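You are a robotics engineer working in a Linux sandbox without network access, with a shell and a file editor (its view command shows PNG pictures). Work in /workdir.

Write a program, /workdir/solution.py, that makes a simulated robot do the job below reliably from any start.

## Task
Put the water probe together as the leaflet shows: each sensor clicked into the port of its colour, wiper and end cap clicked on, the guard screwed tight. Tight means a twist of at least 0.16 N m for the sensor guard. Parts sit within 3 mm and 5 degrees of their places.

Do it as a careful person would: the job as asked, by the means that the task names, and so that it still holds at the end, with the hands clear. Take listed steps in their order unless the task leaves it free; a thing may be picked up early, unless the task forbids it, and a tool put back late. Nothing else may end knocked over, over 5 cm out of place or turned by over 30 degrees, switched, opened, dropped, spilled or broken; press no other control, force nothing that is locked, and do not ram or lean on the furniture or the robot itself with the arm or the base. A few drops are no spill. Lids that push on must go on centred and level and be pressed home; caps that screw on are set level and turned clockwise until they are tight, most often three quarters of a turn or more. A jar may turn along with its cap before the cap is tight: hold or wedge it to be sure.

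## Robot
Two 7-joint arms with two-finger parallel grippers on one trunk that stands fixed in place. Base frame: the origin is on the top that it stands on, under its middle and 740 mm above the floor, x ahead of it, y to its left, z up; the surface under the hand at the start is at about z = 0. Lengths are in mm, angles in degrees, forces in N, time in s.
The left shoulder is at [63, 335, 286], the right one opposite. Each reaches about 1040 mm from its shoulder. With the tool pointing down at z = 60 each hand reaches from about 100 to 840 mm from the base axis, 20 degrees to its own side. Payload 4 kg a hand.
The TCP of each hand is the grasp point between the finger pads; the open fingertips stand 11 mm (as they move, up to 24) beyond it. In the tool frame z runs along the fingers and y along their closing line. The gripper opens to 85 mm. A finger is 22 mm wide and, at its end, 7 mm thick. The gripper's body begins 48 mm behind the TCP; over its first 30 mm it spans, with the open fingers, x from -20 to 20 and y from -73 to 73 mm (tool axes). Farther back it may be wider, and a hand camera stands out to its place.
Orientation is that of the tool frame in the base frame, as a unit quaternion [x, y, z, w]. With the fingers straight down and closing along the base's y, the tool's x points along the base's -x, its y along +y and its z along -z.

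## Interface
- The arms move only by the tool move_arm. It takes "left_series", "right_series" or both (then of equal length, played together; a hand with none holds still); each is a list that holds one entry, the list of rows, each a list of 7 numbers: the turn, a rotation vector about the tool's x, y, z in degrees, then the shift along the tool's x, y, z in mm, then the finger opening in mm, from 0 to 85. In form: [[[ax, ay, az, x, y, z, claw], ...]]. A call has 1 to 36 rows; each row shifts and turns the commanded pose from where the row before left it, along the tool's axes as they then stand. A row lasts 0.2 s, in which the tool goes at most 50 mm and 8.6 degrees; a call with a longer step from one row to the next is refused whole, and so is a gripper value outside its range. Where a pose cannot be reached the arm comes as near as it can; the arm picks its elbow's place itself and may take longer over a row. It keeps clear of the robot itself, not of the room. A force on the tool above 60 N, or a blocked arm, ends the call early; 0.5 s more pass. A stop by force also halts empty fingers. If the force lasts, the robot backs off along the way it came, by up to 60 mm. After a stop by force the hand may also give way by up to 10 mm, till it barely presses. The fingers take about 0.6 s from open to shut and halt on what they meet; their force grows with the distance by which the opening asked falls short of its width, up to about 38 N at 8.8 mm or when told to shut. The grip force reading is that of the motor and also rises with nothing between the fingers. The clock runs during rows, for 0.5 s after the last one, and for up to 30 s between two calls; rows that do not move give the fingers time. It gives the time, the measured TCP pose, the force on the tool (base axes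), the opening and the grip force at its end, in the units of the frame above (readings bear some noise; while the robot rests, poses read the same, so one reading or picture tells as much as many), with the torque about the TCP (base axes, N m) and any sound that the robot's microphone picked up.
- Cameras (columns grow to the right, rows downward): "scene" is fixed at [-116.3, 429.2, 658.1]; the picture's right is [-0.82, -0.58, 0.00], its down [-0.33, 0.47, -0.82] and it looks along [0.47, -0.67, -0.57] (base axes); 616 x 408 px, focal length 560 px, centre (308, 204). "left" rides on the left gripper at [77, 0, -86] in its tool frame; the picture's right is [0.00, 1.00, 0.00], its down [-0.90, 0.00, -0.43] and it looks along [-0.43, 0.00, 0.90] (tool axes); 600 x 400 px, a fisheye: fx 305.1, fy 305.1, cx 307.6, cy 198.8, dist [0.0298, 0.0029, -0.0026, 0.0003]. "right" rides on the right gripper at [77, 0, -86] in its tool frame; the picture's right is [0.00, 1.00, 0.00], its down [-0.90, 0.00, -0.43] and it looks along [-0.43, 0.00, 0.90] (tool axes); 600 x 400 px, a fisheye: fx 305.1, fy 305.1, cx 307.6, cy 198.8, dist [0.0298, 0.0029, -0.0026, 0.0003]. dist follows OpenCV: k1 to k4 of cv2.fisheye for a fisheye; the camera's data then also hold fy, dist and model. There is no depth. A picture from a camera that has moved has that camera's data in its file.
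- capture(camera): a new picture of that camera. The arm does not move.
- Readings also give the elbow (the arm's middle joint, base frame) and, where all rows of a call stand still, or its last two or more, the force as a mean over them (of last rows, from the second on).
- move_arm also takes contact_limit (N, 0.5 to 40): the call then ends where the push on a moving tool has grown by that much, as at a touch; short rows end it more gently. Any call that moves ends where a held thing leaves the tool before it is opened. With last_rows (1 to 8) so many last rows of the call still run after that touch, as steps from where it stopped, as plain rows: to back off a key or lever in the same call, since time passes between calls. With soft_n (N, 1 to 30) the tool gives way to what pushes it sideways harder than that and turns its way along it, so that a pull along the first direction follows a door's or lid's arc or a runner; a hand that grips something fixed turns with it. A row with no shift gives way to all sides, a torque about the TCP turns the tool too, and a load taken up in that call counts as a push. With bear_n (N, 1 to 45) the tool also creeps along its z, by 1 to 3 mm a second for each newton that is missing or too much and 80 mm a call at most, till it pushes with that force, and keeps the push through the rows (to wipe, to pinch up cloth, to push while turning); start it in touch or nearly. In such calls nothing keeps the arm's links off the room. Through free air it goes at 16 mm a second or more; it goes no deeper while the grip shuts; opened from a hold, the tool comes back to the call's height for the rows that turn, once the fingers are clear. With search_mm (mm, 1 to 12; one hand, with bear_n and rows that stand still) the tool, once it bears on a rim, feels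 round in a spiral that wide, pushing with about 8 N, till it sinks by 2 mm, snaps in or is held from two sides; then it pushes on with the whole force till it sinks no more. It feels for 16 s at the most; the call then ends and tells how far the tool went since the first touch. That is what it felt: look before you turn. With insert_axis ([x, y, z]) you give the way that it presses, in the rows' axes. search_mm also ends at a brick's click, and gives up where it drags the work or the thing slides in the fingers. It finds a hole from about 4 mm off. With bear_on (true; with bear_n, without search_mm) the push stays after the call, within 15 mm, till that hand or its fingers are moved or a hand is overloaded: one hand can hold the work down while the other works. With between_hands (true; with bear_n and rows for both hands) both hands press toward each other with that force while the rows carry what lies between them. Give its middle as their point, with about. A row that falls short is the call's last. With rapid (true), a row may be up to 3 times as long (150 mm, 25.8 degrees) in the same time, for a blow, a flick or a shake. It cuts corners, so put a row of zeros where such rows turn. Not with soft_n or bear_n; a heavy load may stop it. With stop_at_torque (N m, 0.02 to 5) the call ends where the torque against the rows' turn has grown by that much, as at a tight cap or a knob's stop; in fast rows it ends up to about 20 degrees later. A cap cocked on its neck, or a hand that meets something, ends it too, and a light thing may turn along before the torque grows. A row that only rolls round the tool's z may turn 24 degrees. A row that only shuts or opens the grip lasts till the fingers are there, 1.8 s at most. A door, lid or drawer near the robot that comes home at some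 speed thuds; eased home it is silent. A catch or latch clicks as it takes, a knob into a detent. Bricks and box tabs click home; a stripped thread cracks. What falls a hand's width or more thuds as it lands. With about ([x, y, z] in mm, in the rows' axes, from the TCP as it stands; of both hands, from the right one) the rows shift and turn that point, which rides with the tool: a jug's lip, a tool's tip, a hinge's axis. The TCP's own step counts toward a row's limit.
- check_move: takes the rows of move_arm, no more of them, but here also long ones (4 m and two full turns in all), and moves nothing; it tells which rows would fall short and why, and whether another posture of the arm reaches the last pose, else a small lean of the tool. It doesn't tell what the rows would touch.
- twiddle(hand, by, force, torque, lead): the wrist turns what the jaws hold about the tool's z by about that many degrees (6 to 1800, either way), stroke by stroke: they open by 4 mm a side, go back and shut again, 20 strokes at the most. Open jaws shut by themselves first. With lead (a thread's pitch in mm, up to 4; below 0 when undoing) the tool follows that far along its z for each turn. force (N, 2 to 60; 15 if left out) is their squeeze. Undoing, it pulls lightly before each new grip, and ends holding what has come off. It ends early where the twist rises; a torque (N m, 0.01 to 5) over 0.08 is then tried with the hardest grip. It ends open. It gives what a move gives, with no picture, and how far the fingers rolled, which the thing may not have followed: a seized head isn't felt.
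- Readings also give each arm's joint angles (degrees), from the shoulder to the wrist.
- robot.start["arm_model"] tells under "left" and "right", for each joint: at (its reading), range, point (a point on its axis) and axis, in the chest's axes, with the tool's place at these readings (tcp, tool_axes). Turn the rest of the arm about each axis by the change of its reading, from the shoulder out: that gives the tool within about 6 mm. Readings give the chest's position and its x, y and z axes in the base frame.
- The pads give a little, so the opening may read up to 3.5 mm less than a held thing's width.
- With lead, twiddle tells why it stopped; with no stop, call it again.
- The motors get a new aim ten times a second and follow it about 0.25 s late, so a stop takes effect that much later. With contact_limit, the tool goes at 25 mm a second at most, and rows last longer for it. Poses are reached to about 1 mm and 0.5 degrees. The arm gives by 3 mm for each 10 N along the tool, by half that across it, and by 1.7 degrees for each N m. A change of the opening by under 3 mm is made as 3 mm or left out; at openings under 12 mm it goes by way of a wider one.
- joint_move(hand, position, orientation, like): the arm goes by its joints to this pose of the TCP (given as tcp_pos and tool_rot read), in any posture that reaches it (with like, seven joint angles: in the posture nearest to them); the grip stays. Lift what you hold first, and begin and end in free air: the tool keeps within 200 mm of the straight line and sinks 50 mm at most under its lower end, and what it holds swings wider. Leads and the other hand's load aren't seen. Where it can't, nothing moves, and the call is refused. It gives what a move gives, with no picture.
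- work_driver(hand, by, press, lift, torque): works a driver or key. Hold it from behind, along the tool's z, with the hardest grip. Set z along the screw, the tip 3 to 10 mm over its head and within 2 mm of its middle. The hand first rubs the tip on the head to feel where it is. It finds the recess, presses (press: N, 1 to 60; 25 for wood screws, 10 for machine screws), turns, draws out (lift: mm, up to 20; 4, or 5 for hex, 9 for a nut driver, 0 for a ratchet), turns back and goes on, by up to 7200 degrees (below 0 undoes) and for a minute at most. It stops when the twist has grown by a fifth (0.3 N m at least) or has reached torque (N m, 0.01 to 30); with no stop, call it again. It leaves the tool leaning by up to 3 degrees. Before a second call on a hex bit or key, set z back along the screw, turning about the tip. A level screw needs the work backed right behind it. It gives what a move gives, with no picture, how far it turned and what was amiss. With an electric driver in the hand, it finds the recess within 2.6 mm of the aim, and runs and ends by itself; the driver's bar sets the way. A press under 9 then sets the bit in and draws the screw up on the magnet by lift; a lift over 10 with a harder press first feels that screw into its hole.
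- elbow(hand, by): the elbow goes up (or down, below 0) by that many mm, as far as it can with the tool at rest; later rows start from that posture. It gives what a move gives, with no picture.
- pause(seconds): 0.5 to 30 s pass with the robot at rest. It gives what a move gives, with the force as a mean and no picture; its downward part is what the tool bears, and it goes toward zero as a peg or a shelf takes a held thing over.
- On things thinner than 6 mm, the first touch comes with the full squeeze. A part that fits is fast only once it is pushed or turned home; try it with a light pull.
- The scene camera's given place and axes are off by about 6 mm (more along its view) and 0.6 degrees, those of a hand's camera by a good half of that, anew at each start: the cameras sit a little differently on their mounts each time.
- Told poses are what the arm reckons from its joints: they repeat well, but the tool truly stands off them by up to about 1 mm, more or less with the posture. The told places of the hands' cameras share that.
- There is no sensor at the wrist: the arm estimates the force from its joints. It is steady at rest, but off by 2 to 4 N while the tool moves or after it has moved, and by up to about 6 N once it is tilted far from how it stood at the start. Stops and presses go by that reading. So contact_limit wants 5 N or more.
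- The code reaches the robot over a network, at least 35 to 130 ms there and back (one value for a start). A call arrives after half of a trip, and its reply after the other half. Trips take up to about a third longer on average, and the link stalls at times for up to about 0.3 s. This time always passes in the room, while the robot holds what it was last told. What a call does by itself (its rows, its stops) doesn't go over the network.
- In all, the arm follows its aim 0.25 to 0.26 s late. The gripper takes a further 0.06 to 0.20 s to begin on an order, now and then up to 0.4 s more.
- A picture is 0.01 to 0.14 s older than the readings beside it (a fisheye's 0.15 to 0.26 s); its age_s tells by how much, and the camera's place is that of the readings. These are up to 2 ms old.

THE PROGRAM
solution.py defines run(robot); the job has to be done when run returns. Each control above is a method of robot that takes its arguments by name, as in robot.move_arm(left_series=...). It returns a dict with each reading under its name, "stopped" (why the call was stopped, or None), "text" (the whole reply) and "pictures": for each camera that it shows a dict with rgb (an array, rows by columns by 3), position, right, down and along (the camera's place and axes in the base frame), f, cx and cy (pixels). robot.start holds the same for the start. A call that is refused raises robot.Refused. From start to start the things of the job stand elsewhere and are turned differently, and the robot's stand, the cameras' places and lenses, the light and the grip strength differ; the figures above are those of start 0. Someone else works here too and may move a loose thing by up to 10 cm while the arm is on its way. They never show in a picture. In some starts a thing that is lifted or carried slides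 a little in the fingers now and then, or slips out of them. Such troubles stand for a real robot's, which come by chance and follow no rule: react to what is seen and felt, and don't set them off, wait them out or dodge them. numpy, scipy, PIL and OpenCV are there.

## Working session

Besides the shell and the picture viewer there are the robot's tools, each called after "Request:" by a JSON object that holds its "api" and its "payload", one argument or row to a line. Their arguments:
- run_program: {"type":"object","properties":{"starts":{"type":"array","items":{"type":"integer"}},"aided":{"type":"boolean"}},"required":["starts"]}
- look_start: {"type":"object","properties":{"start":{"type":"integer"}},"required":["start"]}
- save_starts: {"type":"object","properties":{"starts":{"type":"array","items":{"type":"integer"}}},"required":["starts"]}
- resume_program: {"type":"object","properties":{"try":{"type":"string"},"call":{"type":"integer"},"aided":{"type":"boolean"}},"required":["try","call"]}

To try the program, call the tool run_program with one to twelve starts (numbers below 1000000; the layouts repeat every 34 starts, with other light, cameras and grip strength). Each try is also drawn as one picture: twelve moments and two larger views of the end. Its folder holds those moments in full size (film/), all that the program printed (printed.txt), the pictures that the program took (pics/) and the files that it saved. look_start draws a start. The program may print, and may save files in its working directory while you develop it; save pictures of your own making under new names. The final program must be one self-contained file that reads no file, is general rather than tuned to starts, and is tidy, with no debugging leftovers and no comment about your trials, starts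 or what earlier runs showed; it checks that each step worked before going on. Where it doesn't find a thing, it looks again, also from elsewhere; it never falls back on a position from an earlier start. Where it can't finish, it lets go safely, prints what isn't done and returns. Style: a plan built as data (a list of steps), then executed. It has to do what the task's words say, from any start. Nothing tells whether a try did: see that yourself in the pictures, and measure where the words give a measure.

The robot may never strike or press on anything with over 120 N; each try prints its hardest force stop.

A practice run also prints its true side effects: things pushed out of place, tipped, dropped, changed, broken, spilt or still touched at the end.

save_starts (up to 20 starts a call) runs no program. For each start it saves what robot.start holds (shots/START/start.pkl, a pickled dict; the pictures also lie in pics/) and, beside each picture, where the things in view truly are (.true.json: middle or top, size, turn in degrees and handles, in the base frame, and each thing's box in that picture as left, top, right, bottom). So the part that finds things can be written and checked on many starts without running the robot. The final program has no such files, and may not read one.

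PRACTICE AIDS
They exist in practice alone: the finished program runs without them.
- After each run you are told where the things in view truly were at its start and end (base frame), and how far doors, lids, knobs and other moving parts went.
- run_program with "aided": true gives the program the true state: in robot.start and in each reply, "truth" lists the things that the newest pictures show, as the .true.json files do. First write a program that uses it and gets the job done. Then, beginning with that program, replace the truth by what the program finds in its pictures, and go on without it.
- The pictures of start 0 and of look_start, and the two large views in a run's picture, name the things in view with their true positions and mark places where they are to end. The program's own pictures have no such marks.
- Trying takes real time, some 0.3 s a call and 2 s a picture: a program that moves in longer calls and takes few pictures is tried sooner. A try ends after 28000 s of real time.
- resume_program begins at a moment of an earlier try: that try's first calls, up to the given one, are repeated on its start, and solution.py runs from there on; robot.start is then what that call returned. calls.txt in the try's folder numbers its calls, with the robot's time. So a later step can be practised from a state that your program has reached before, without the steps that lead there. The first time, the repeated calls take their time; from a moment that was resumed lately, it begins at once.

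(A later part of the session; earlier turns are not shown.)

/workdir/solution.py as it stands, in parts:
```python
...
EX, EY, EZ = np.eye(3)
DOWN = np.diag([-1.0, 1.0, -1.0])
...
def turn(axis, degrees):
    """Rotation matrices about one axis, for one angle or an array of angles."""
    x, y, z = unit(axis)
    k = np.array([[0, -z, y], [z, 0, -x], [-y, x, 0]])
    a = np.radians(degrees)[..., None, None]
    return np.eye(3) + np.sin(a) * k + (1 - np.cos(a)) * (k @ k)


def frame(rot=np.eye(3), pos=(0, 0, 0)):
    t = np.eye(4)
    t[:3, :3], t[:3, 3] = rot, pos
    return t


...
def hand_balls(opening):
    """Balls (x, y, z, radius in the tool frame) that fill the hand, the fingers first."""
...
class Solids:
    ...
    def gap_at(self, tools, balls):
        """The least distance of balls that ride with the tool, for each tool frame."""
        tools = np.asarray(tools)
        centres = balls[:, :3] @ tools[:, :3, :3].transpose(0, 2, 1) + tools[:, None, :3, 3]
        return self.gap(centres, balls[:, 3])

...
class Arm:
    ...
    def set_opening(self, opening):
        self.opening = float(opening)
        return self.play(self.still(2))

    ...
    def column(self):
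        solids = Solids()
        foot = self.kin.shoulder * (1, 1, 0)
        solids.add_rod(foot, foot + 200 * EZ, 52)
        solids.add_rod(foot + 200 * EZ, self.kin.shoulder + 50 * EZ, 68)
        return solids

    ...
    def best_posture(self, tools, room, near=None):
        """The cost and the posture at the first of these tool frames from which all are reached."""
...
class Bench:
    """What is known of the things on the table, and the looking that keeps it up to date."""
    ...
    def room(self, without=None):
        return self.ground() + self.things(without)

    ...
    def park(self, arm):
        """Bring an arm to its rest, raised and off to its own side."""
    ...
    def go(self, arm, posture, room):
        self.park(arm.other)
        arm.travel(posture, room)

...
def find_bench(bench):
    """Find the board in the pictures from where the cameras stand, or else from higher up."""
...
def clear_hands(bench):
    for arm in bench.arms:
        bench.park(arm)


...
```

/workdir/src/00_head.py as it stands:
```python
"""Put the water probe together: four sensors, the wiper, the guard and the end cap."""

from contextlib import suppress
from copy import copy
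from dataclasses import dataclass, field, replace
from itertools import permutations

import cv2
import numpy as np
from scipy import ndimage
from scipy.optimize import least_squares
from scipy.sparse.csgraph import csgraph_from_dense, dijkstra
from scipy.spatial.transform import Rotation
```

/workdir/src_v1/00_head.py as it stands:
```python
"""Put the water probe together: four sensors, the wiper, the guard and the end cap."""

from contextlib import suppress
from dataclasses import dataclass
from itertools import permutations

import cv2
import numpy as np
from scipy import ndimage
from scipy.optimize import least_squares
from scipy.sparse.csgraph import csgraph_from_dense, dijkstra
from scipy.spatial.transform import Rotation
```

```bash
cd /workdir; grep -B3 -A4 ">> drag " runs/041_start50/log.txt | sed -E 's/\[cpu.*//' | cut -c1-220 | head -30; cat > dev/x_col.py <<'E'

def run(robot):
    bench = Bench(robot)
    find_bench(bench); clear_hands(bench)
    first = True
    for arm in bench.arms:
      for opening in (0, 22):
        arm.set_opening(opening)
        for lean, yaw in ((0, 0), (0, 90), (0, 180), (15, 90), (30, 90), (30, 180), (30, 0), (45, 180)):
            rot = turn(EY, lean) @ turn(EZ, yaw) @ DOWN
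            start = frame(rot, (270, 335, 120)); room = bench.room()
            cost, posture = arm.best_posture([start, frame(rot, (230, 335, 60))], room)
            if posture is None or cost == np.inf:
                print(arm.side, lean, yaw, "no posture"); continue
            bench.go(arm, posture, room)
            t = arm.tool
            rows = [[0, 0, 0, *t[:3, :3].T @ ((230, 335, 26) - t[:3, 3]), opening]] + [[0, 0, 0, *t[:3, :3].T @ (-4, 0, 0), opening]] * 34
            r = robot.check_move(**{f"{arm.side}_series": [[[float(v) for v in row] for row in rows]]})
            xs = 230 - 4 * np.arange(35)
            tools = np.array([frame(rot, (x, 335, 26)) for x in xs])
            gaps = bench.arms[0].column().gap_at(tools, hand_balls(opening))
            print(arm.side, opening, lean, yaw, "camera x", round(rot[0, 0], 1), "zero gap at x", xs[np.argmax(gaps < 0)], "|", r["text"][:200].replace("\n", " "))
      bench.park(arm)
E
cat src/00_head.py dev/trace.py src/[1-9]*.py dev/x_col.py > solution.py; ls runs | grep start0$
```

```text
  #349 787s r joint  p[270.8 288.9 107.6] z[0.3, 0.32, -0.9] F[-0.5 -0.3 -0.6] w0.0 g23.8 q[  59   49  -32   85 -120  -43   26] dq 2  
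  #350 789s r joint  p[139.1 209.1  65.8] z[0.0, -0.0, -1.0] F[ 0.9 -0.4 -1.4] w0.0 g24.0 q[  60   53  -40   83 -142  -58   41] dq 0  
  #351 793s r move_ {'contact_limit': 6} p[137.7 209.7  36.4] z[-0.0, -0.0, -1.0] F[ 1.3 -0.4  0.1] w0.0 g23.5 q[  61   56  -39   84 -140  -55   39]  stopped in row 15 (right hand): the force on the tool changed by as mu
>> drag 0.57 [-17.5 -30.3   0. ] TRUE [151.0, 220.0, 6.0] tilt 90 yaw 127.0 
  #352 795s r move_ {'contact_limit': 14} p[121.  179.4  36.1] z[0.0, -0.0, -1.0] F[ 1.   0.1 -1.4] w0.0 g23.6 q[  61   53  -39   91 -140  -51   35]   
  #353 797s r move_  p[121.7 179.2  86.5] z[0.0, -0.0, -1.0] F[ 0.1 -0.6 -1.3] w0.0 g24.1 q[  59   49  -42   89 -142  -57   37]   
>> dragged TRUE [151.0, 220.0, 6.0] tilt 90 yaw 127.0 
  #354 799s r move_  p[121.7 179.1  85.8] z[0.0, -0.0, -1.0] F[ 1.   0.  -0.9] w85.1 g0.0 q[  59   49  -42   89 -142  -57   37]   
--
  #364 838s r joint  p[146.5 203.6  87.8] z[-0.23, 0.33, -0.92] F[ 1.4  0.1 -1.4] w0.0 g26.7 q[ 80  39  16 103 127 -38  51] dq 0  
  #365 840s r joint  p[138.1 209.4  66. ] z[-0.0, 0.0, -1.0] F[ 0.2  0.  -0.9] w0.0 g26.6 q[ 99  49  32  84 151 -55  30] dq 0  
  #366 843s r move_ {'contact_limit': 6} p[138.5 209.9  36.3] z[-0.0, 0.0, -1.0] F[ 1.2  0.  -0.8] w0.0 g26.2 q[ 99  52  30  85 149 -52  32]  stopped in row 15 (right hand): the force on the tool changed by as much as wa
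>> drag 0.77 [-17.5 -30.3   0. ] TRUE [151.0, 220.0, 6.0] tilt 90 yaw 127.0 
  #367 846s r move_ {'contact_limit': 14} p[120.7 178.7  35.8] z[-0.0, 0.0, -1.0] F[ 0.6  0.6 -1.2] w0.0 g26.8 q[101  48  30  93 149 -47  32]   
  #368 847s r move_  p[121.  178.9  85.6] z[0.0, -0.0, -1.0] F[ 0.3 -1.  -1.4] w0.0 g26.3 q[103  44  33  91 152 -53  30]   
>> dragged TRUE [149.0, 221.0, 6.0] tilt 90 yaw 127.0 
  #369 849s r move_  p[121.2 178.9  85.3] z[0.0, -0.0, -1.0] F[ 0.3 -1.1 -1.3] w85.1 g0.1 q[103  44  33  91 152 -53  30]   
--
  #379 889s r joint  p[272.1 284.4  99.3] z[0.31, 0.28, -0.91] F[-0.6  1.1 -0.4] w0.0 g26.8 q[  62   49  -28   84 -123  -43   28] dq 1  
  #380 891s r joint  p[135.2 211.9  65.7] z[0.0, -0.0, -1.0] F[-0.1 -0.7 -0.2] w0.0 g26.9 q[  61   54  -40   82 -142  -58   40] dq 0  
  #381 894s r move_ {'contact_limit': 6} p[134.7 212.   36.4] z[-0.0, 0.0, -1.0] F[ 1.5 -1.   0.7] w0.0 g26.3 q[  61   56  -39   83 -140  -54   39]  stopped in row 15 (right hand): the force on the tool changed by as muc
>> drag 0.77 [-17.5 -30.3   0. ] TRUE [149.0, 221.0, 6.0] tilt 90 yaw 127.0 
  #382 897s r move_ {'contact_limit': 14} p[118.3 181.6  34.8] z[-0.0, 0.0, -1.0] F[ 0.9 -0.6 -1.3] w0.0 g26.3 q[  61   53  -39   91 -139  -50   35]   
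  #383 898s r move_  p[117.6 181.4  85.7] z[-0.0, 0.0, -1.0] F[ 1.   0.3 -1.5] w0.0 g26.6 q[  59   49  -42   89 -142  -56   37]   
>> dragged TRUE [153.0, 215.0, 6.0] tilt 90 yaw -55.0 
  #384 900s r move_  p[117.5 181.3  85.2] z[-0.0, 0.0, -1.0] F[ 1.   0.3 -1.4] w85.1 g0.0 q[  59   49  -42   89 -142  -56   37]   
--
  #395 940s r joint  p[146.9 200.8  88.3] z[-0.22, 0.33, -0.92] F[ 1.5  1.6 -1.8] w0.0 g26.5 q[ 81  38  16 103 127 -37  51] dq 0  
  #396 942s r joint  p[139.6 204.8  65.7] z[-0.0, 0.0, -1.0] F[ 1.  -0.3 -1.1] w0.0 g26.7 q[ 99  49  32  86 151 -54  31] dq 0  
  #397 946s r move_ {'contact_limit': 6} p[139.9 204.9  36.3] z[0.0, -0.0, -1.0] F[ 1.2 -0.4 -0.6] w0.0 g23.1 q[ 99  51  31  86 149 -51  32]  stopped in row 15 (right hand): the force on the tool changed by as much as wa
004_start0
005_start0
006_start0
007_start0
008_start0
009_start0
010_start0
011_start0
012_start0
013_start0
014_start0
015_start0
016_start0
017_start0
018_start0
019_start0
020_start0
021_start0
022_start0
023_start0
024_start0
025_start0
027_start0
028_start0
```

Request:
{"api": "resume_program", "payload": {
  "try": "035_start45",
  "call": 1,
  "aided": true
}}

```text
start 45: the program ran to its end; ended at 91 s after 47 calls; force stops 0; side effects: none; picture: runs/042_start45/film.png
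truly, at the start (base frame, mm): blue sensor middle [212.0, -20.0, 40.0], turned -90.0 degrees; red sensor middle [212.0, -110.0, 43.0], turned -90.0 degrees; yellow sensor middle [212.0, -65.0, 44.0], turned -90.0 degrees; green sensor middle [212.0, 25.0, 44.0], turned -90.0 degrees; wiper middle [261.0, -233.0, 16.0], turned -143.0 degrees; sensor guard middle [300.0, -385.0, 37.0], turned -130.0 degrees; end cap middle [363.0, -231.0, 17.0], turned -32.0 degrees; water probe leaflet middle [494.0, -170.0, 143.0], turned -90.0 degrees; probe body middle [272.0, -170.0, 46.0], turned -90.0 degrees; grey work board middle [287.0, -170.0, 11.0], turned -90.0 degrees
truly, at the end (base frame, mm): blue sensor middle [212.0, -20.0, 40.0], turned -90.0 degrees; red sensor middle [212.0, -110.0, 43.0], turned -90.0 degrees; yellow sensor middle [212.0, -65.0, 44.0], turned -90.0 degrees; green sensor middle [212.0, 25.0, 44.0], turned -90.0 degrees; wiper middle [261.0, -233.0, 16.0], turned -143.0 degrees; sensor guard middle [300.0, -385.0, 37.0], turned -130.0 degrees; end cap middle [363.0, -231.0, 17.0], turned -32.0 degrees
 4 at its end (1 is at the shoulder); short by 4.0 mm and 0.0 degrees; no clear posture reaches the last po
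left 0 30 180 camera x 0.9 zero gap at x 130 | left hand would fall short: row 24, 25, 26, 27, 28, 29, 30, 31, 32, 33, 34, 35 (row 24: joint 4 at its end (1 is at the shoulder); short by 3.0 mm and 0.0 degrees; no clear posture reaches the last po
left 0 30 0 camera x -0.9 zero gap at x 158 | left hand would fall short: row 22, 23, 24, 25, 26, 27, 28, 29, 30, 31, 32, 33, 34, 35 (row 22: the arm would meet the robot's body; short by 7.0 mm and 0.0 degrees; no clear posture reaches the last 
left 0 45 180 camera x 0.7 zero gap at x 134 | left hand would fall short: row 28, 29, 30, 31, 32, 33, 34, 35 (row 28: the arm would meet the robot's body; short by 4.0 mm and 0.0 degrees; no clear posture reaches the last pose from here)
left 0 0 no posture
left 0 90 no posture
left 0 180 no posture
left 22 15 90 camera x -0.0 zero gap at x 162 | left hand would fall short: row 7, 8, 9, 10, 11, 12, 13, 14, 15, 16, 17, 18, 19, 20, 21, 22, 23, 24, 25, 26, 27, 28, 29, 30, 31, 32, 33, 34, 35 (row 7: joint 4 at its end (1 is at the shoulder); short
left 22 30 90 camera x -0.0 zero gap at x 142 | left hand would fall short: row 24, 25, 26, 27, 28, 29, 30, 31, 32, 33, 34, 35 (row 24: joint 4 at its end (1 is at the shoulder); short by 5.0 mm and 0.0 degrees; no clear posture reaches the last po
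left 22 30 180 camera x 0.9 zero gap at x 130 | left hand would fall short: row 25, 26, 27, 28, 29, 30, 31, 32, 33, 34, 35 (row 25: joint 4 at its end (1 is at the shoulder); short by 6.0 mm and 0.0 degrees; no clear posture reaches the last pose f
left 22 30 0 camera x -0.9 zero gap at x 158 | left hand would fall short: row 22, 23, 24, 25, 26, 27, 28, 29, 30, 31, 32, 33, 34, 35 (row 22: the arm would meet the robot's body; short by 7.0 mm and 0.0 degrees; no clear posture reaches the last 
left 22 45 180 camera x 0.7 zero gap at x 134 | left hand would fall short: row 29, 30, 31, 32, 33, 34, 35 (row 29: the arm would meet the robot's body; short by 6.0 mm and 0.0 degrees; no clear posture reaches the last pose from here)
right 0 0 no posture
right 0 90 no posture
right 0 180 no posture
right 15 90 no posture
right 30 90 no posture
right 30 180 no posture
right 30 0 no posture
right 45 180 no posture
right 0 0 no posture
right 0 90 no posture
right 0 180 no posture
right 15 90 no posture
right 30 90 no posture
right 30 180 no posture
right 30 0 no posture
right 45 180 no posture
```

```bash
cd /workdir && ls && wc -l src/* && cat src/00_head.py src/10_geometry.py src/15_parts.py
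```

```text
dev
pics
runs
shots
solution.py
src
src_v1
start0
tab.py
   14 src/00_head.py
   74 src/10_geometry.py
   94 src/15_parts.py
  104 src/20_kinematics.py
   75 src/30_solids.py
  295 src/40_arm.py
  133 src/50_view.py
  114 src/53_fit.py
  145 src/55_find.py
  157 src/70_grasp.py
  255 src/75_bench.py
  456 src/80_steps.py
   41 src/90_run.py
 1957 total
"""Put the water probe together: four sensors, the wiper, the guard and the end cap."""

from contextlib import suppress
from copy import copy
from dataclasses import dataclass, field, replace
from itertools import permutations

import cv2
import numpy as np
from scipy import ndimage
from scipy.optimize import least_squares
from scipy.sparse.csgraph import csgraph_from_dense, dijkstra
from scipy.spatial.transform import Rotation

# ---------------------------------------------------------------- geometry

EX, EY, EZ = np.eye(3)
DOWN = np.diag([-1.0, 1.0, -1.0])


def unit(v):
    v = np.asarray(v, float)
    return v / np.linalg.norm(v, axis=-1, keepdims=True)


def wrap(degrees):
    return (degrees + 180.0) % 360.0 - 180.0


def turn(axis, degrees):
    """Rotation matrices about one axis, for one angle or an array of angles."""
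    x, y, z = unit(axis)
    k = np.array([[0, -z, y], [z, 0, -x], [-y, x, 0]])
    a = np.radians(degrees)[..., None, None]
    return np.eye(3) + np.sin(a) * k + (1 - np.cos(a)) * (k @ k)


def frame(rot=np.eye(3), pos=(0, 0, 0)):
    t = np.eye(4)
    t[:3, :3], t[:3, 3] = rot, pos
    return t


def shifted(t, shift):
    return frame(t[:3, :3], t[:3, 3] + shift)


def nudge(six):
    """The frame of a shift (mm) and a rotation vector (degrees)."""
    return frame(Rotation.from_rotvec(six[3:], degrees=True).as_matrix(), six[:3])


def carry(t, points):
    return np.asarray(points, float) @ t[:3, :3].T + t[:3, 3]


def axis_frame(foot, axis):
    """A frame at foot with z along axis and y level."""
    z = unit(axis)
    y = unit(np.cross(EZ, z)) if abs(z[2]) < 0.9 else unit(np.cross(z, EX))
    return frame(np.array([np.cross(y, z), y, z]).T, foot)


def between(a, b, share):
    """The frame part of the way from a to b."""
    spin = Rotation.from_matrix(a[:3, :3].T @ b[:3, :3]).as_rotvec()
    return frame(a[:3, :3] @ Rotation.from_rotvec(spin * share).as_matrix(),
                 a[:3, 3] + share * (b[:3, 3] - a[:3, 3]))


def inverse(t):
    return frame(t[:3, :3].T, -t[:3, :3].T @ t[:3, 3])


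def upright(place):
    return place[2, 2] > 0.9


def swing(a, b):
    """The least rotation that takes direction a to direction b."""
    return Rotation.align_vectors([b], [a])[0].as_matrix()


def cone(tilt, headings):
    """Directions that lean by tilt from straight down."""
    return turn(EZ, np.array(headings, float)) @ turn(EY, -tilt) @ -EZ


# ---------------------------------------------------------------- the kit

PLUG = 12.0     # the length of a plug


@dataclass(frozen=True)
class Part:
    """A turned part. Heights run along its axis from the foot, the end that goes on first."""

    name: str
    profile: tuple      # (from height, to height, radius, colour) for each section
    seat: float         # the height of its foot over the probe's top when it is home
    holds: tuple = field(compare=False)     # the heights at which the fingers may take it, the best first
    port: str = "centre"

    @property
    def length(self):
        return self.profile[-1][1]

    @property
    def hold(self):
        return self.holds[0]

    @property
    def width(self):
        return 2 * next(radius for _, high, radius, _ in self.profile if high > self.hold)

    @property
    def plug(self):
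        """How deep it sinks into a socket."""
        return PLUG * (self.profile[0][3] == "gold")

    def solids(self, place, bars=True):
        solids = Solids()
        for low, high, radius, colour in self.profile:
            if bars or colour != "bars":
                solids.add_rod(*carry(place, [low * EZ, high * EZ]), radius, colour)
        return solids

    def balls(self, place):
        """Balls that fill the part."""
        balls = []
        for low, high, radius, _ in self.profile:
            size = min(radius, (high - low) / 2, 8)
            ring = turn(EZ, np.arange(0, 360, 30.0)) @ EX * (radius - size) if radius > size + 1 else np.zeros((1, 3))
            for z in np.linspace(low + size, high - size, int((high - low) / size / 1.5) + 1):
                balls += [(*point, size) for point in carry(place, ring + z * EZ)]
        return np.array(balls)

    def resting(self, place, ground):
        """The frame near place at which the part rests on the ground."""
        def heights(points):
            eye = place[:3, 3] + 1e5 * EZ
            return eye[2] - ground.hit(eye, unit(points - eye))[0]

        middle = carry(place, self.length / 2 * EZ)
        if upright(place):
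            return frame(pos=(*middle[:2], heights(middle[None])[0] - self.plug))
        belly = np.vstack([radius * turn(EZ, np.arange(-32, 33, 8.0)) @ EX + (z - self.length / 2) * EZ
                           for low, high, radius, _ in self.profile for z in np.linspace(low, high, 12)])
        pitches = np.arange(-14, 14.1, 0.5)
        rots = axis_frame(middle, place[:3, 2])[:3, :3] @ turn(EY, pitches)
        points = belly @ rots.transpose(0, 2, 1) + middle
        lifts = (heights(points) - points[..., 2]).max(axis=1)
        best = np.argmin(lifts + 0.12 * np.abs(pitches))
        return frame(rots[best], middle + lifts[best] * EZ - self.length / 2 * rots[best][:, 2])


def sensor(colour, *head):
    profile = ((0, PLUG, 3.4, "gold"), (PLUG, 22, 5.9, "steel"), (22, 60, 5.9, colour), *head)
    return Part(f"{colour} sensor", profile, seat=-PLUG, holds=(50, 36, 22), port=colour)


RED = sensor("red", (60, 66, 5.3, "black"))
BLUE = sensor("blue")
GREEN = sensor("green", (60, 68, 3.1, "steel"))
YELLOW = sensor("yellow", (60, 65.5, 5.3, "black"), (65.5, 67, 4.2, "steel"))
SENSORS = (RED, BLUE, GREEN, YELLOW)
WIPER = Part("wiper", ((0, PLUG, 3.4, "gold"), (PLUG, 20, 4.8, "steel"), (20, 70.5, 3.2, "steel"),
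                       (70.5, 75, 10.6, "black"), (75, 84, 10.8, "white")), seat=-PLUG, holds=(77, 56, 36))
GUARD = Part("guard", ((0, 20, 29, "black"), (20, 74, 28, "bars"), (74, 96, 29, "black")), seat=-13, holds=(85, 10))
CAP = Part("end cap", ((0, 7, 25.5, "orange"), (7, 18, 29, "orange")), seat=76, holds=(13.5,))
PARTS = (*SENSORS, WIPER, GUARD, CAP)

BOARD_HALF = (100.0, 240.0)
BOARD_TOP = 8.0
PROBE_TOP = 83.2
PROBE_PROFILE = ((-0.1, 0, 25.2, "white"), (-13, -0.1, 25.2, "black"), (-62, -13, 29, "black"))
PORT_RADIUS = 17.9
THREAD_START = 6.0      # how far the guard stands above its seat before it is turned
NECK = 13.0             # the same where it stands on the rim of the probe's neck
PITCH = 2.0
```

```bash
cd /workdir && cat src/20_kinematics.py src/30_solids.py src/40_arm.py
```

```text
# ---------------------------------------------------------------- the robot's shape

CAMERA = frame(np.array([[0, 1, 0], [-0.9026, 0, -0.4305], [-0.4305, 0, 0.9026]]).T, (77, 0, -86))
PAD_WIDTH = 22.0


def fingertip(opening):
    """How far the fingertips stand beyond the TCP."""
    return 24.0 - 57.0 + np.sqrt(57.0 ** 2 - ((opening - 12.0) / 2) ** 2)


def hand_balls(opening):
    """Balls (x, y, z, radius in the tool frame) that fill the hand, the fingers first."""
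    h, t = opening / 2, fingertip(opening)
    finger = [(x, h + 3.5, t - z, 3.5) for x in (-7.5, 0, 7.5) for z in (3.5, 10, 17, 24, 31)]
    finger += [(x, h + y, t - 0.5, 0.5) for x in (-10.5, 10.5) for y in (0.5, 6.5)]
    finger += [(x, h + 8, t - z, 5) for x in (-4, 4) for z in (12, 20, 28)]
    outer = np.array([56 + opening / 8, -62 - opening / 4.5])
    for x in (-6, 6):
        finger += [(x, h + 9, t - 40, 9), (x, h + 23, t - 47, 11), (x, *outer, 13),
                   (x, *(outer + (h + 23, t - 47)) / 2, 13), (x, h / 2 + 11, t / 2 - 52, 13)]
    finger = np.array(finger)
    body = [(0, y, -67, 21) for y in (-24, -8, 8, 24)] + [(0, y, -90, 26) for y in (-20, 20)]
    body += [(0, 0, z, 43) for z in (-120, -150, -185, -220, -255)]
    body += [(-42, y, z, 19) for y in (-8, 8) for z in (-90, -108)]
    body += [(84, 0, -95, 22), (55, 0, -112, 12)] + [(63, y, -151, 23) for y in (-27, 0, 27)]
    return np.vstack([finger, finger * (1, -1, 1, 1), body])


class Kinematics:
    """Forward and inverse kinematics of one arm, whose axes at zero are upright and level in turn."""

    def __init__(self, model, chest):
        self.limits = np.array(model["range"], float)
        self.points = np.array(model["point"], float) + chest
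        self.axes = unit(model["axis"])
        self.tcp = np.array(model["tcp"], float) + chest
        self.tool = np.array(model["tool_axes"], float).T
        points, tools, axes = self.forward(-np.array([model["at"]], float))
        self.points, self.axes = points[0], np.round(axes[0])
        self.tcp, self.tool = tools[0, :3, 3], np.round(tools[0, :3, :3])
        self.signs = self.axes.sum(axis=1)
        self.shoulder = np.array([*self.points[0, :2], self.points[1, 2]])

    def forward(self, q):
        """Joint points, tool frames and joint axes for an array of postures."""
        rot = np.tile(np.eye(3), (len(q), 1, 1))
        shift = np.zeros((len(q), 3))
        points, axes = [], []
        for i in range(7):
            points.append(rot @ self.points[i] + shift)
            axes.append(rot @ self.axes[i])
            rot = rot @ turn(self.axes[i], q[:, i])
            shift = points[-1] - rot @ self.points[i]
        tools = np.tile(np.eye(4), (len(q), 1, 1))
        tools[:, :3, :3], tools[:, :3, 3] = rot @ self.tool, rot @ self.tcp + shift
        return np.stack(points, 1), tools, np.stack(axes, 1)

    def inverse(self, tool, twists):
        """Postures for a tool frame: four for each angle of joint 3, NaN where there is none."""
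        p, rot = self.points, tool[:3, :3]
        upper, fore = p[3, 2] - p[1, 2], p[5, 2] - p[3, 2]
        out, back = p[2, 1] - p[0, 1], p[5, 1] - p[2, 1]
        w = tool[:3, 3] - rot[:, 2] * (self.tcp[2] - p[5, 2]) - self.shoulder
        t3 = np.radians(twists * self.signs[2])
        a, b = 2 * upper * fore, 2 * out * fore * np.sin(t3)
        c = w @ w - upper ** 2 - fore ** 2 - out ** 2 - back ** 2 - 2 * out * back * np.cos(t3)
        result = []
        with np.errstate(invalid="ignore"):
            t4 = np.arctan2(b, a) + np.arccos(c / np.hypot(a, b))
            vx = fore * np.sin(t4) * np.cos(t3) - back * np.sin(t3)
            vy = fore * np.sin(t4) * np.sin(t3) + back * np.cos(t3) + out
            vz = upper + fore * np.cos(t4)
            for side in (1, -1):
                ux = side * np.sqrt(w[0] ** 2 + w[1] ** 2 - vy ** 2)
                t1 = np.arctan2(w[1], w[0]) - np.arctan2(vy, ux)
                t2 = np.arctan2(ux, w[2]) - np.arctan2(vx, vz)
                arm = np.degrees([t1, t2, t3, t4])
                m = turn(EZ, arm[0]) @ turn(EY, arm[1]) @ turn(EZ, arm[2]) @ turn(EY, arm[3])
                m = m.transpose(0, 2, 1) @ rot @ self.tool.T
                for flip in (1, -1):
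                    wrist = np.degrees([np.arctan2(flip * m[:, 1, 2], flip * m[:, 0, 2]),
                                        flip * np.arccos(np.clip(m[:, 2, 2], -1, 1)),
                                        np.arctan2(flip * m[:, 2, 1], -flip * m[:, 2, 0])])
                    result.append(wrap(np.vstack([arm, wrist]).T * self.signs))
        return np.vstack(result)

    def margin(self, q):
        """Degrees left to the nearest joint limit (the elbow's count three times, as it sets the reach)."""
        left = np.minimum(q - self.limits[:, 0], self.limits[:, 1] - q) * (1, 1, 1, 3, 1, 1, 1)
        return np.nan_to_num(left.min(axis=-1), nan=-99)

    def wrist(self, q):
        """The angle of the last joint, counted about the tool's z."""
        return q[..., 6] * (self.axes[6] @ self.tool[:, 2])

    def link_balls(self, points):
        """Balls along the upper arm and the forearm, for an array of joint points."""
        share = np.linspace(0, 1, 8)[None, 1:, None]
        upper = points[:, 1:2] + share * (points[:, 3:4] - points[:, 1:2])
        fore = points[:, 3:4] + share * (points[:, 5:6] - points[:, 3:4])
        return np.concatenate([upper, fore], 1), np.array([52.0] * 5 + [58, 64, 56, 52, 48, 46, 46, 48, 52])


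# ---------------------------------------------------------------- what the arms keep clear of


class Solids:
    """Boxes and cylinders, each given by the frame of its middle and its half sizes."""

    def __init__(self, boxes=(), cylinders=(), colours=()):
        self.boxes, self.cylinders, self.colours = list(boxes), list(cylinders), list(colours)

    def __add__(self, other):
        return Solids(self.boxes + other.boxes, self.cylinders + other.cylinders, self.colours + other.colours)

    def moved(self, motion):
        boxes, cylinders = ([(motion @ t, half) for t, half in group] for group in (self.boxes, self.cylinders))
        return Solids(boxes, cylinders, self.colours)

    def add_box(self, base, low, high):
        low, high = np.array(low, float), np.array(high, float)
        self.boxes.append((base @ frame(pos=(low + high) / 2), (high - low) / 2))

    def add_rod(self, a, b, radius, colour=None):
        a, b = np.array(a, float), np.array(b, float)
        self.colours.append(colour)
        self.cylinders.append((axis_frame((a + b) / 2, b - a), (radius, np.linalg.norm(b - a) / 2)))

    def gap(self, centres, radii):
        """The least distance to any solid for each set of balls [sets, balls, 3]; below 0 inside."""
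        flat = centres.reshape(-1, 3).T.astype(np.float32)
        least = np.full(flat.shape[1], 1e4, np.float32)
        for t, half in self.boxes + self.cylinders:
            rot = t[:3, :3].T.astype(np.float32)
            local = np.abs(rot @ flat - (rot @ t[:3, 3].astype(np.float32))[:, None])
            if len(half) == 2:
                local = np.array([np.sqrt(local[0] ** 2 + local[1] ** 2), local[2]])
            local -= np.array(half, np.float32)[:, None]
            outside = np.sqrt((np.maximum(local, 0) ** 2).sum(axis=0))
            np.minimum(least, outside + np.minimum(local.max(axis=0), 0), out=least)
        return (least.reshape(centres.shape[:-1]) - radii).min(axis=-1)

    def gap_at(self, tools, balls):
        """The least distance of balls that ride with the tool, for each tool frame."""
        tools = np.asarray(tools)
        centres = balls[:, :3] @ tools[:, :3, :3].transpose(0, 2, 1) + tools[:, None, :3, 3]
        return self.gap(centres, balls[:, 3])

    def hit(self, origin, rays):
        """For each ray, the distance to the first solid and that solid's index (cylinders first; -1 for none)."""
        nearest, index = np.full(rays.shape[:-1], np.inf), np.full(rays.shape[:-1], -1)
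        for i, (t, half) in enumerate(self.cylinders + self.boxes):
            start, along = (origin - t[:3, 3]) @ t[:3, :3], rays @ t[:3, :3] + 1e-9
            flat, size = (slice(2, 3), half[1]) if len(half) == 2 else (slice(0, 3), half)
            middle, reach = -start[flat] / along[..., flat], np.abs(size / along[..., flat])
            enter, leave = (middle - reach).max(axis=-1), (middle + reach).min(axis=-1)
            if len(half) == 2:
                square = (along[..., :2] ** 2).sum(axis=-1)
                middle = -(along[..., :2] @ start[:2]) / square
                chord = middle ** 2 - (start[:2] @ start[:2] - half[0] ** 2) / square
                reach = np.sign(chord) * np.sqrt(np.abs(chord))
                enter, leave = np.maximum(enter, middle - reach), np.minimum(leave, middle + reach)
            first = (enter < leave) & (enter > 0) & (enter < nearest)
            nearest[first], index[first] = enter[first], i
        return nearest, index


def trunk():
    """The camera mast between the arms, with a wall behind it so that no arm wraps round it."""
    solids = Solids()
    solids.add_rod((0, 0, 0), (0, 0, 95), 55)
    solids.add_box(frame(), (-115, -35, 75), (90, 35, 110))
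    solids.add_rod((0, 0, 90), (-215, 0, 900), 26)
    solids.add_box(frame(turn(EY, -15), (0, 0, 90)), (-700, -10, 0), (0, 10, 900))
    solids.add_box(frame(), (-290, -110, 780), (-60, 110, 1050))
    return solids


# ---------------------------------------------------------------- moving an arm


SEARCHES = ((24, 20, 1), (24, 45, 1), (24, 75, 1), (24, 60, 2), (12, 20, 1), (12, 45, 1), (12, 75, 2), (12, 110, 3))


class Setback(Exception):
    """A step did not work out and may be tried again."""


class Arm:
    """One arm: its readings, its moves and the planning of its postures and paths."""

    TWISTS = np.arange(-168.0, 169.0, 8.0)

    def __init__(self, robot, side, state):
        self.robot, self.side, self.state = robot, side, state
        self.kin = Kinematics(robot.start["arm_model"][side], np.array(robot.start["chest position"]))
        self.opening = float(np.clip(self.read("gripper_width"), 0, 85))
        self.other = None
        self.rest = self.posture
        self.part = None        # what the fingers hold
        self.held = None        # its frame in the tool's
        self.mount = np.eye(4)  # how the camera sits off its told place
        self.calibrated = False

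    def read(self, name):
        return np.array(self.state[f"{self.side}_{name}"], float)

    @property
    def tool(self):
        return frame(Rotation.from_quat(self.read("tool_rot")).as_matrix(), self.read("tcp_pos"))

    @property
    def posture(self):
        return self.read("joint angles")

    def call(self, control, **arguments):
        try:
            reply = getattr(self.robot, control)(**arguments)
        except self.robot.Refused as refusal:
            raise Setback(f"{control} was refused: {refusal}") from None
        self.state.update(reply)
        self.state["clicked"] |= "snap" in str(reply.get("heard"))
        trace(self, control, arguments, reply)  # DEV
        if "blocked" in str(reply.get("stopped")):
            raise Setback(f"the {self.side} arm was blocked")
        return reply

    def capture(self):
        view = View(self.call("capture", camera=self.side)["pictures"][self.side], self)
        trace_view(view)  # DEV
        return view

    def rows_to(self, goal, step):
        """Rows for a straight move to a tool frame, at step mm a row."""
        start = self.tool
        spin = Rotation.from_matrix(start[:3, :3].T @ goal[:3, :3]).as_rotvec(degrees=True)
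        shift = goal[:3, 3] - start[:3, 3]
        count = int(np.clip(np.ceil(max(np.linalg.norm(shift) / step, np.linalg.norm(spin) / 5)), 1, 34))
        return [[*spin / count, *between(start, goal, i / count)[:3, :3].T @ shift / count, self.opening]
                for i in range(count)]

    def play(self, rows, **options):
        rows = [[float(value) for value in row] for row in rows]
        return self.call("move_arm", **{f"{self.side}_series": [rows]}, **options)

    def still(self, count):
        return [[0, 0, 0, 0, 0, 0, self.opening]] * count

    def slide(self, goal, step=20.0, **options):
        return self.play(self.rows_to(goal, step), **options)

    def rise(self, height, step=12.0):
        return self.slide(shifted(self.tool, height * EZ), step)

    def feel(self, goal, step):
        """Go straight to a tool frame, unless something is touched first. Tells whether that happened."""
        return bool(self.slide(goal, step, contact_limit=6)["stopped"])

    def settle(self, goal):
        """Go to a tool frame through free air, and take out what error is left."""
        for _ in range(3):
            self.feel(goal, 4)
            if np.linalg.norm((goal - self.tool)[:2, 3]) < 0.5:
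                break

    def roll(self, degrees, step, **options):
        """Turn the hand about its own axis, at step degrees a row."""
        count = int(abs(degrees) / step) + 1
        return self.play([[0, 0, degrees / count, 0, 0, 0, self.opening]] * count, **options)

    def set_opening(self, opening):
        self.opening = float(opening)
        return self.play(self.still(2))

    def check_hold(self):
        part = self.part
        if not part or abs(self.read("gripper_width") - part.width) > 4:
            self.part = None
            raise Setback("the part is not in the fingers")

    def aligned(self, goal):
        """The tool frame, turned the least, that brings the held part's foot and axis to those of goal."""
        rot = swing((self.tool @ self.held)[:3, 2], goal[:3, 2]) @ self.tool[:3, :3]
        return frame(rot, goal[:3, 3] - rot @ self.held[:3, 3])

    def above(self, goal):
        """How far the held part's foot is above that of goal."""
        return (self.tool @ self.held)[2, 3] - goal[2, 3]

    def solids(self, posture):
        """The trunk and this arm in a posture, as an obstacle for the other arm."""
        points, tool = (values[0] for values in self.kin.forward(posture[None])[:2])
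        solids = trunk() + self.column()
        for a, b, radius in ((points[1], points[3], 62), (points[3], points[5], 56), (points[5], tool[:3, 3], 50)):
            solids.add_rod(a - 50 * unit(b - a), b + 50 * unit(b - a), radius)
        solids.add_box(tool, (-56, -78, -175), (105, 78, 25))
        return solids

    def column(self):
        solids = Solids()
        foot = self.kin.shoulder * (1, 1, 0)
        solids.add_rod(foot, foot + 200 * EZ, 52)
        solids.add_rod(foot + 200 * EZ, self.kin.shoulder + 50 * EZ, 68)
        return solids

    def link_gap(self, q, room, others):
        """Clearance of the links from the room, and of the whole arm from the robot itself."""
        points, tools, _ = self.kin.forward(q)
        centres, radii = self.kin.link_balls(points)
        gap = np.minimum((room + others).gap(centres, radii), self.column().gap(centres[:, 7:], radii[7:]))
        hand = np.array([(0, -35, -40, 55), (0, 35, -40, 55), (0, 0, -100, 60), (70, 0, -100, 35),
                         (55, 0, -150, 50), (0, 0, -170, 45), (0, 0, -240, 45)], float)
        gap = np.minimum(gap, (others + self.column()).gap_at(tools, hand))
        held = hand[:, :3] @ tools[:, :3, :3].transpose(0, 2, 1) + tools[:, None, :3, 3]
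        apart = np.linalg.norm(held[:, :, None] - centres[:, None, :5], axis=-1) - hand[:, 3:] - radii[:5]
        return np.minimum(gap, apart.min(axis=(1, 2)))

    def best_posture(self, tools, room, near=None):
        """The cost and the posture at the first of these tool frames from which all are reached."""
        q = np.array([self.kin.inverse(tool, self.TWISTS) for tool in tools])
        margin = self.kin.margin(q).min(axis=0)
        sweep = np.nan_to_num(np.abs(q - q[0]), nan=999).max(axis=(0, 2))
        usable = (margin > 5) & (sweep < 70)
        if not usable.any():
            return np.inf, None
        q, margin, sweep = q[:, usable], margin[usable], sweep[usable]
        gap = self.link_gap(q.reshape(-1, 7), room, self.other.solids(self.other.rest))
        gap = gap.reshape(len(tools), -1).min(axis=0)
        elbow = self.kin.forward(q[-1])[0][:, 3, 2]
        travel = np.abs(q[0] - (self.posture if near is None else near))
        cost = (np.maximum(30 - margin, 0) + np.maximum(60 - gap, 0) / 2 + np.maximum(560 - elbow, 0) / 12
                + np.maximum(22 - np.abs(q[:, :, 5]).min(axis=0), 0) / 2 + np.maximum(35 - q[:, :, 3].min(axis=0), 0)
                + sweep / 8 + travel.max(axis=1) / 14 + travel.sum(axis=1) / 60
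                + np.abs(self.kin.wrist(q[-1]) + 25) / 8)
        cost[gap < 15] = np.inf
        best = np.argmin(cost)
        return cost[best], q[0, best]

    def clearance(self, q, room):
        """The least gap of the arm, the hand and its load, and the tool's place, for each posture."""
        tools = self.kin.forward(q)[1]
        balls = hand_balls(np.clip(self.read("gripper_width"), 0, 85))
        if self.part:
            balls = np.vstack([balls, self.part.balls(self.held)])
        links = self.link_gap(q, room, self.other.solids(self.other.posture))
        return np.minimum(room.gap_at(tools, balls), links), tools[:, :3, 3]

    def path_cost(self, a, b, room, spare):
        """The cost of the straight way between two postures; infinite where it comes too near anything."""
        span = np.abs(b - a).max()
        q = a + np.linspace(0, 1, int(span / 2.5) + 2)[:, None] * (b - a)
        gap, tcp = self.clearance(q, room)
        if (gap < spare(q)).any():
            return np.inf
        way = np.linalg.norm(np.diff(tcp, axis=0), axis=1)
        return span / 2 + (way * self.height_cost(tcp[1:, 2])).sum()

    def height_cost(self, z):
        """The cost of a millimetre of way: a load is carried low."""
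        return (1 + np.maximum(z - 180, 0) / (60 if self.part else 400)) / 5

    def waypoints(self, ends, spread, thinning, random):
        """Postures over the straight way between two others, behind its ends, and scattered about it."""
        first, last = tools = self.kin.forward(ends)[1]
        wishes = [(shifted(tool, -back * tool[:3, 2]), end) for tool, end in zip(tools, ends) for back in (25, 60)]
        for share in (0, 0.2, 0.4, 0.6, 0.8, 1):
            middle = ends[0] + share * (ends[1] - ends[0])
            turned = self.kin.forward(middle[None])[1][0]
            for rise in (15, 40, 80, 140):
                straight = shifted(between(first, last, share), rise * EZ)
                wishes += [(straight, middle)] + [(frame(turned[:3, :3], straight[:3, 3]), middle)] * (0 < share < 1)
        found = []
        for tool, like in wishes:
            q = self.kin.inverse(tool, self.TWISTS)
            away = np.where(self.kin.margin(q) > 5, np.abs(q - like).sum(axis=1), np.inf)
            found += [q[np.argmin(away)]] if away.min() < np.inf else []
        count = 900 * thinning
        scattered = ends[0] + random.uniform(-0.1, 1.1, (count, 1)).clip(0, 1) * (ends[1] - ends[0])
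        scattered += random.normal(0, spread, (count, 7)) * random.uniform(0.2, 1, (count, 1))
        scattered = scattered[self.kin.margin(scattered) > 6]
        tcp = self.kin.forward(scattered)[1][:, :3, 3]
        detour = np.linalg.norm(tcp[:, None] - tools[:, :3, 3], axis=-1).sum(axis=1)
        return np.vstack([*found, scattered[np.argsort(detour)[:350 * thinning ** 2:thinning]]])

    def plan_path(self, goal, room):
        """Postures from the present one to goal with free straight ways between them.
        The search grows wider, and in the end makes do with a narrower gap."""
        ends = np.array([self.posture, goal])
        end_gaps = self.clearance(ends, room)[0]
        random = np.random.default_rng(0)
        for gap, spread, thinning in SEARCHES:
            def spare(q):
                return np.minimum((end_gaps - 2 + np.abs(q[:, None] - ends).max(axis=2) * gap / 40).min(axis=1), gap)

            direct = self.path_cost(*ends, room, spare)
            if direct < 150:
                return [goal]
            nodes = self.waypoints(ends, spread, thinning, random)
            nodes = np.vstack([ends, nodes[self.clearance(nodes, room)[0] > spare(nodes) + gap / 6]])
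            cost, path = self.search(nodes, room, spare)
            if min(cost, direct) < np.inf:
                return path if cost < direct else [goal]
        raise Setback(f"the {self.side} arm finds no free way")

    def search(self, nodes, room, spare):
        """The cheapest way from the first node to the second; ways are checked only as they are needed."""
        tcp = self.kin.forward(nodes)[1][:, :3, 3]
        span = np.abs(nodes[:, None] - nodes).max(axis=2)
        length, height = np.linalg.norm(tcp[:, None] - tcp, axis=2), (tcp[:, None, 2] + tcp[:, 2]) / 2
        costs = 1.25 * (span / 2 + length * self.height_cost(height)) + 8
        near = np.argsort(np.argsort(costs, axis=1), axis=1) < 14
        costs[~(near | near.T)] = np.inf
        checked = set()
        while len(checked) < 350:
            totals, before = dijkstra(csgraph_from_dense(costs, null_value=np.inf), indices=1, return_predecessors=True)
            if totals[0] == np.inf:
                break
            way = [0]
            while way[-1] != 1:
                way.append(before[way[-1]])
            fresh = [(i, j) for i, j in zip(way, way[1:]) if (i, j) not in checked]
            if not fresh:
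                return self.straighten(list(nodes[way]), room, spare)
            for i, j in fresh:
                checked |= {(i, j), (j, i)}
                costs[i, j] = costs[j, i] = self.path_cost(nodes[i], nodes[j], room, spare) + 8
        return np.inf, None

    def straighten(self, path, room, spare):
        """The cost and the postures of the cheapest way that leaves out postures of a path."""
        best = [(0.0, [])]
        for j in range(1, len(path)):
            best.append(min(((best[i][0] + self.path_cost(path[i], path[j], room, spare) + 8, best[i][1] + [path[j]])
                             for i in range(j)), key=lambda way: way[0]))
        return best[-1]

    def step_to(self, posture, halvings=3):
        """A joint move. One that is refused is made in halves, and the shortest as a straight move."""
        tool = self.kin.forward(posture[None])[1][0]
        try:
            reply = self.call("joint_move", hand=self.side, position=tool[:3, 3].tolist(), like=posture.tolist(),
                              orientation=Rotation.from_matrix(tool[:3, :3]).as_quat().tolist())
        except Setback:
            note("REFUSED", halvings, posture)  # DEV
            if halvings:
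                self.step_to((self.posture + posture) / 2, halvings - 1)
                self.step_to(posture, halvings - 1)
                return
            if np.abs(posture - self.posture).max() > 12:
                raise
            reply = self.slide(tool, 10)
        if reply["stopped"]:
            raise Setback(f"the {self.side} arm was stopped: {reply['stopped']}")

    def travel(self, goal, room):
        """Go to a posture through free air, in short joint moves."""
        if goal is None:
            raise Setback(f"the {self.side} arm does not reach there")
        start = self.posture
        for via in self.plan_path(goal, room):
            count = int(np.abs(via - start).max() / 60) + 1
            for i in range(1, count + 1):
                self.step_to(start + (via - start) * i / count)
            start = via

    def withdraw(self, room):
        """Draw the empty hand back the way that leaves it most room: upwards, or more along its fingers."""
        tool, balls = self.tool, hand_balls(np.clip(self.read("gripper_width"), 0, 85))
        shifts = [55 * unit(up * EZ - (1 - up) * tool[:3, 2]) for up in (1, 0.75, 0.5, 0.25, 0)]
        gaps = np.array([room.gap_at([shifted(tool, share * shift) for share in np.linspace(0, 1, 9)], balls)
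                         for shift in shifts])
        scores = np.minimum(gaps, 30).sum(axis=1) + 50 * np.minimum(gaps.min(axis=1), 1) - np.arange(len(shifts))
        self.slide(shifted(tool, shifts[np.argmax(scores)]), 12)
```

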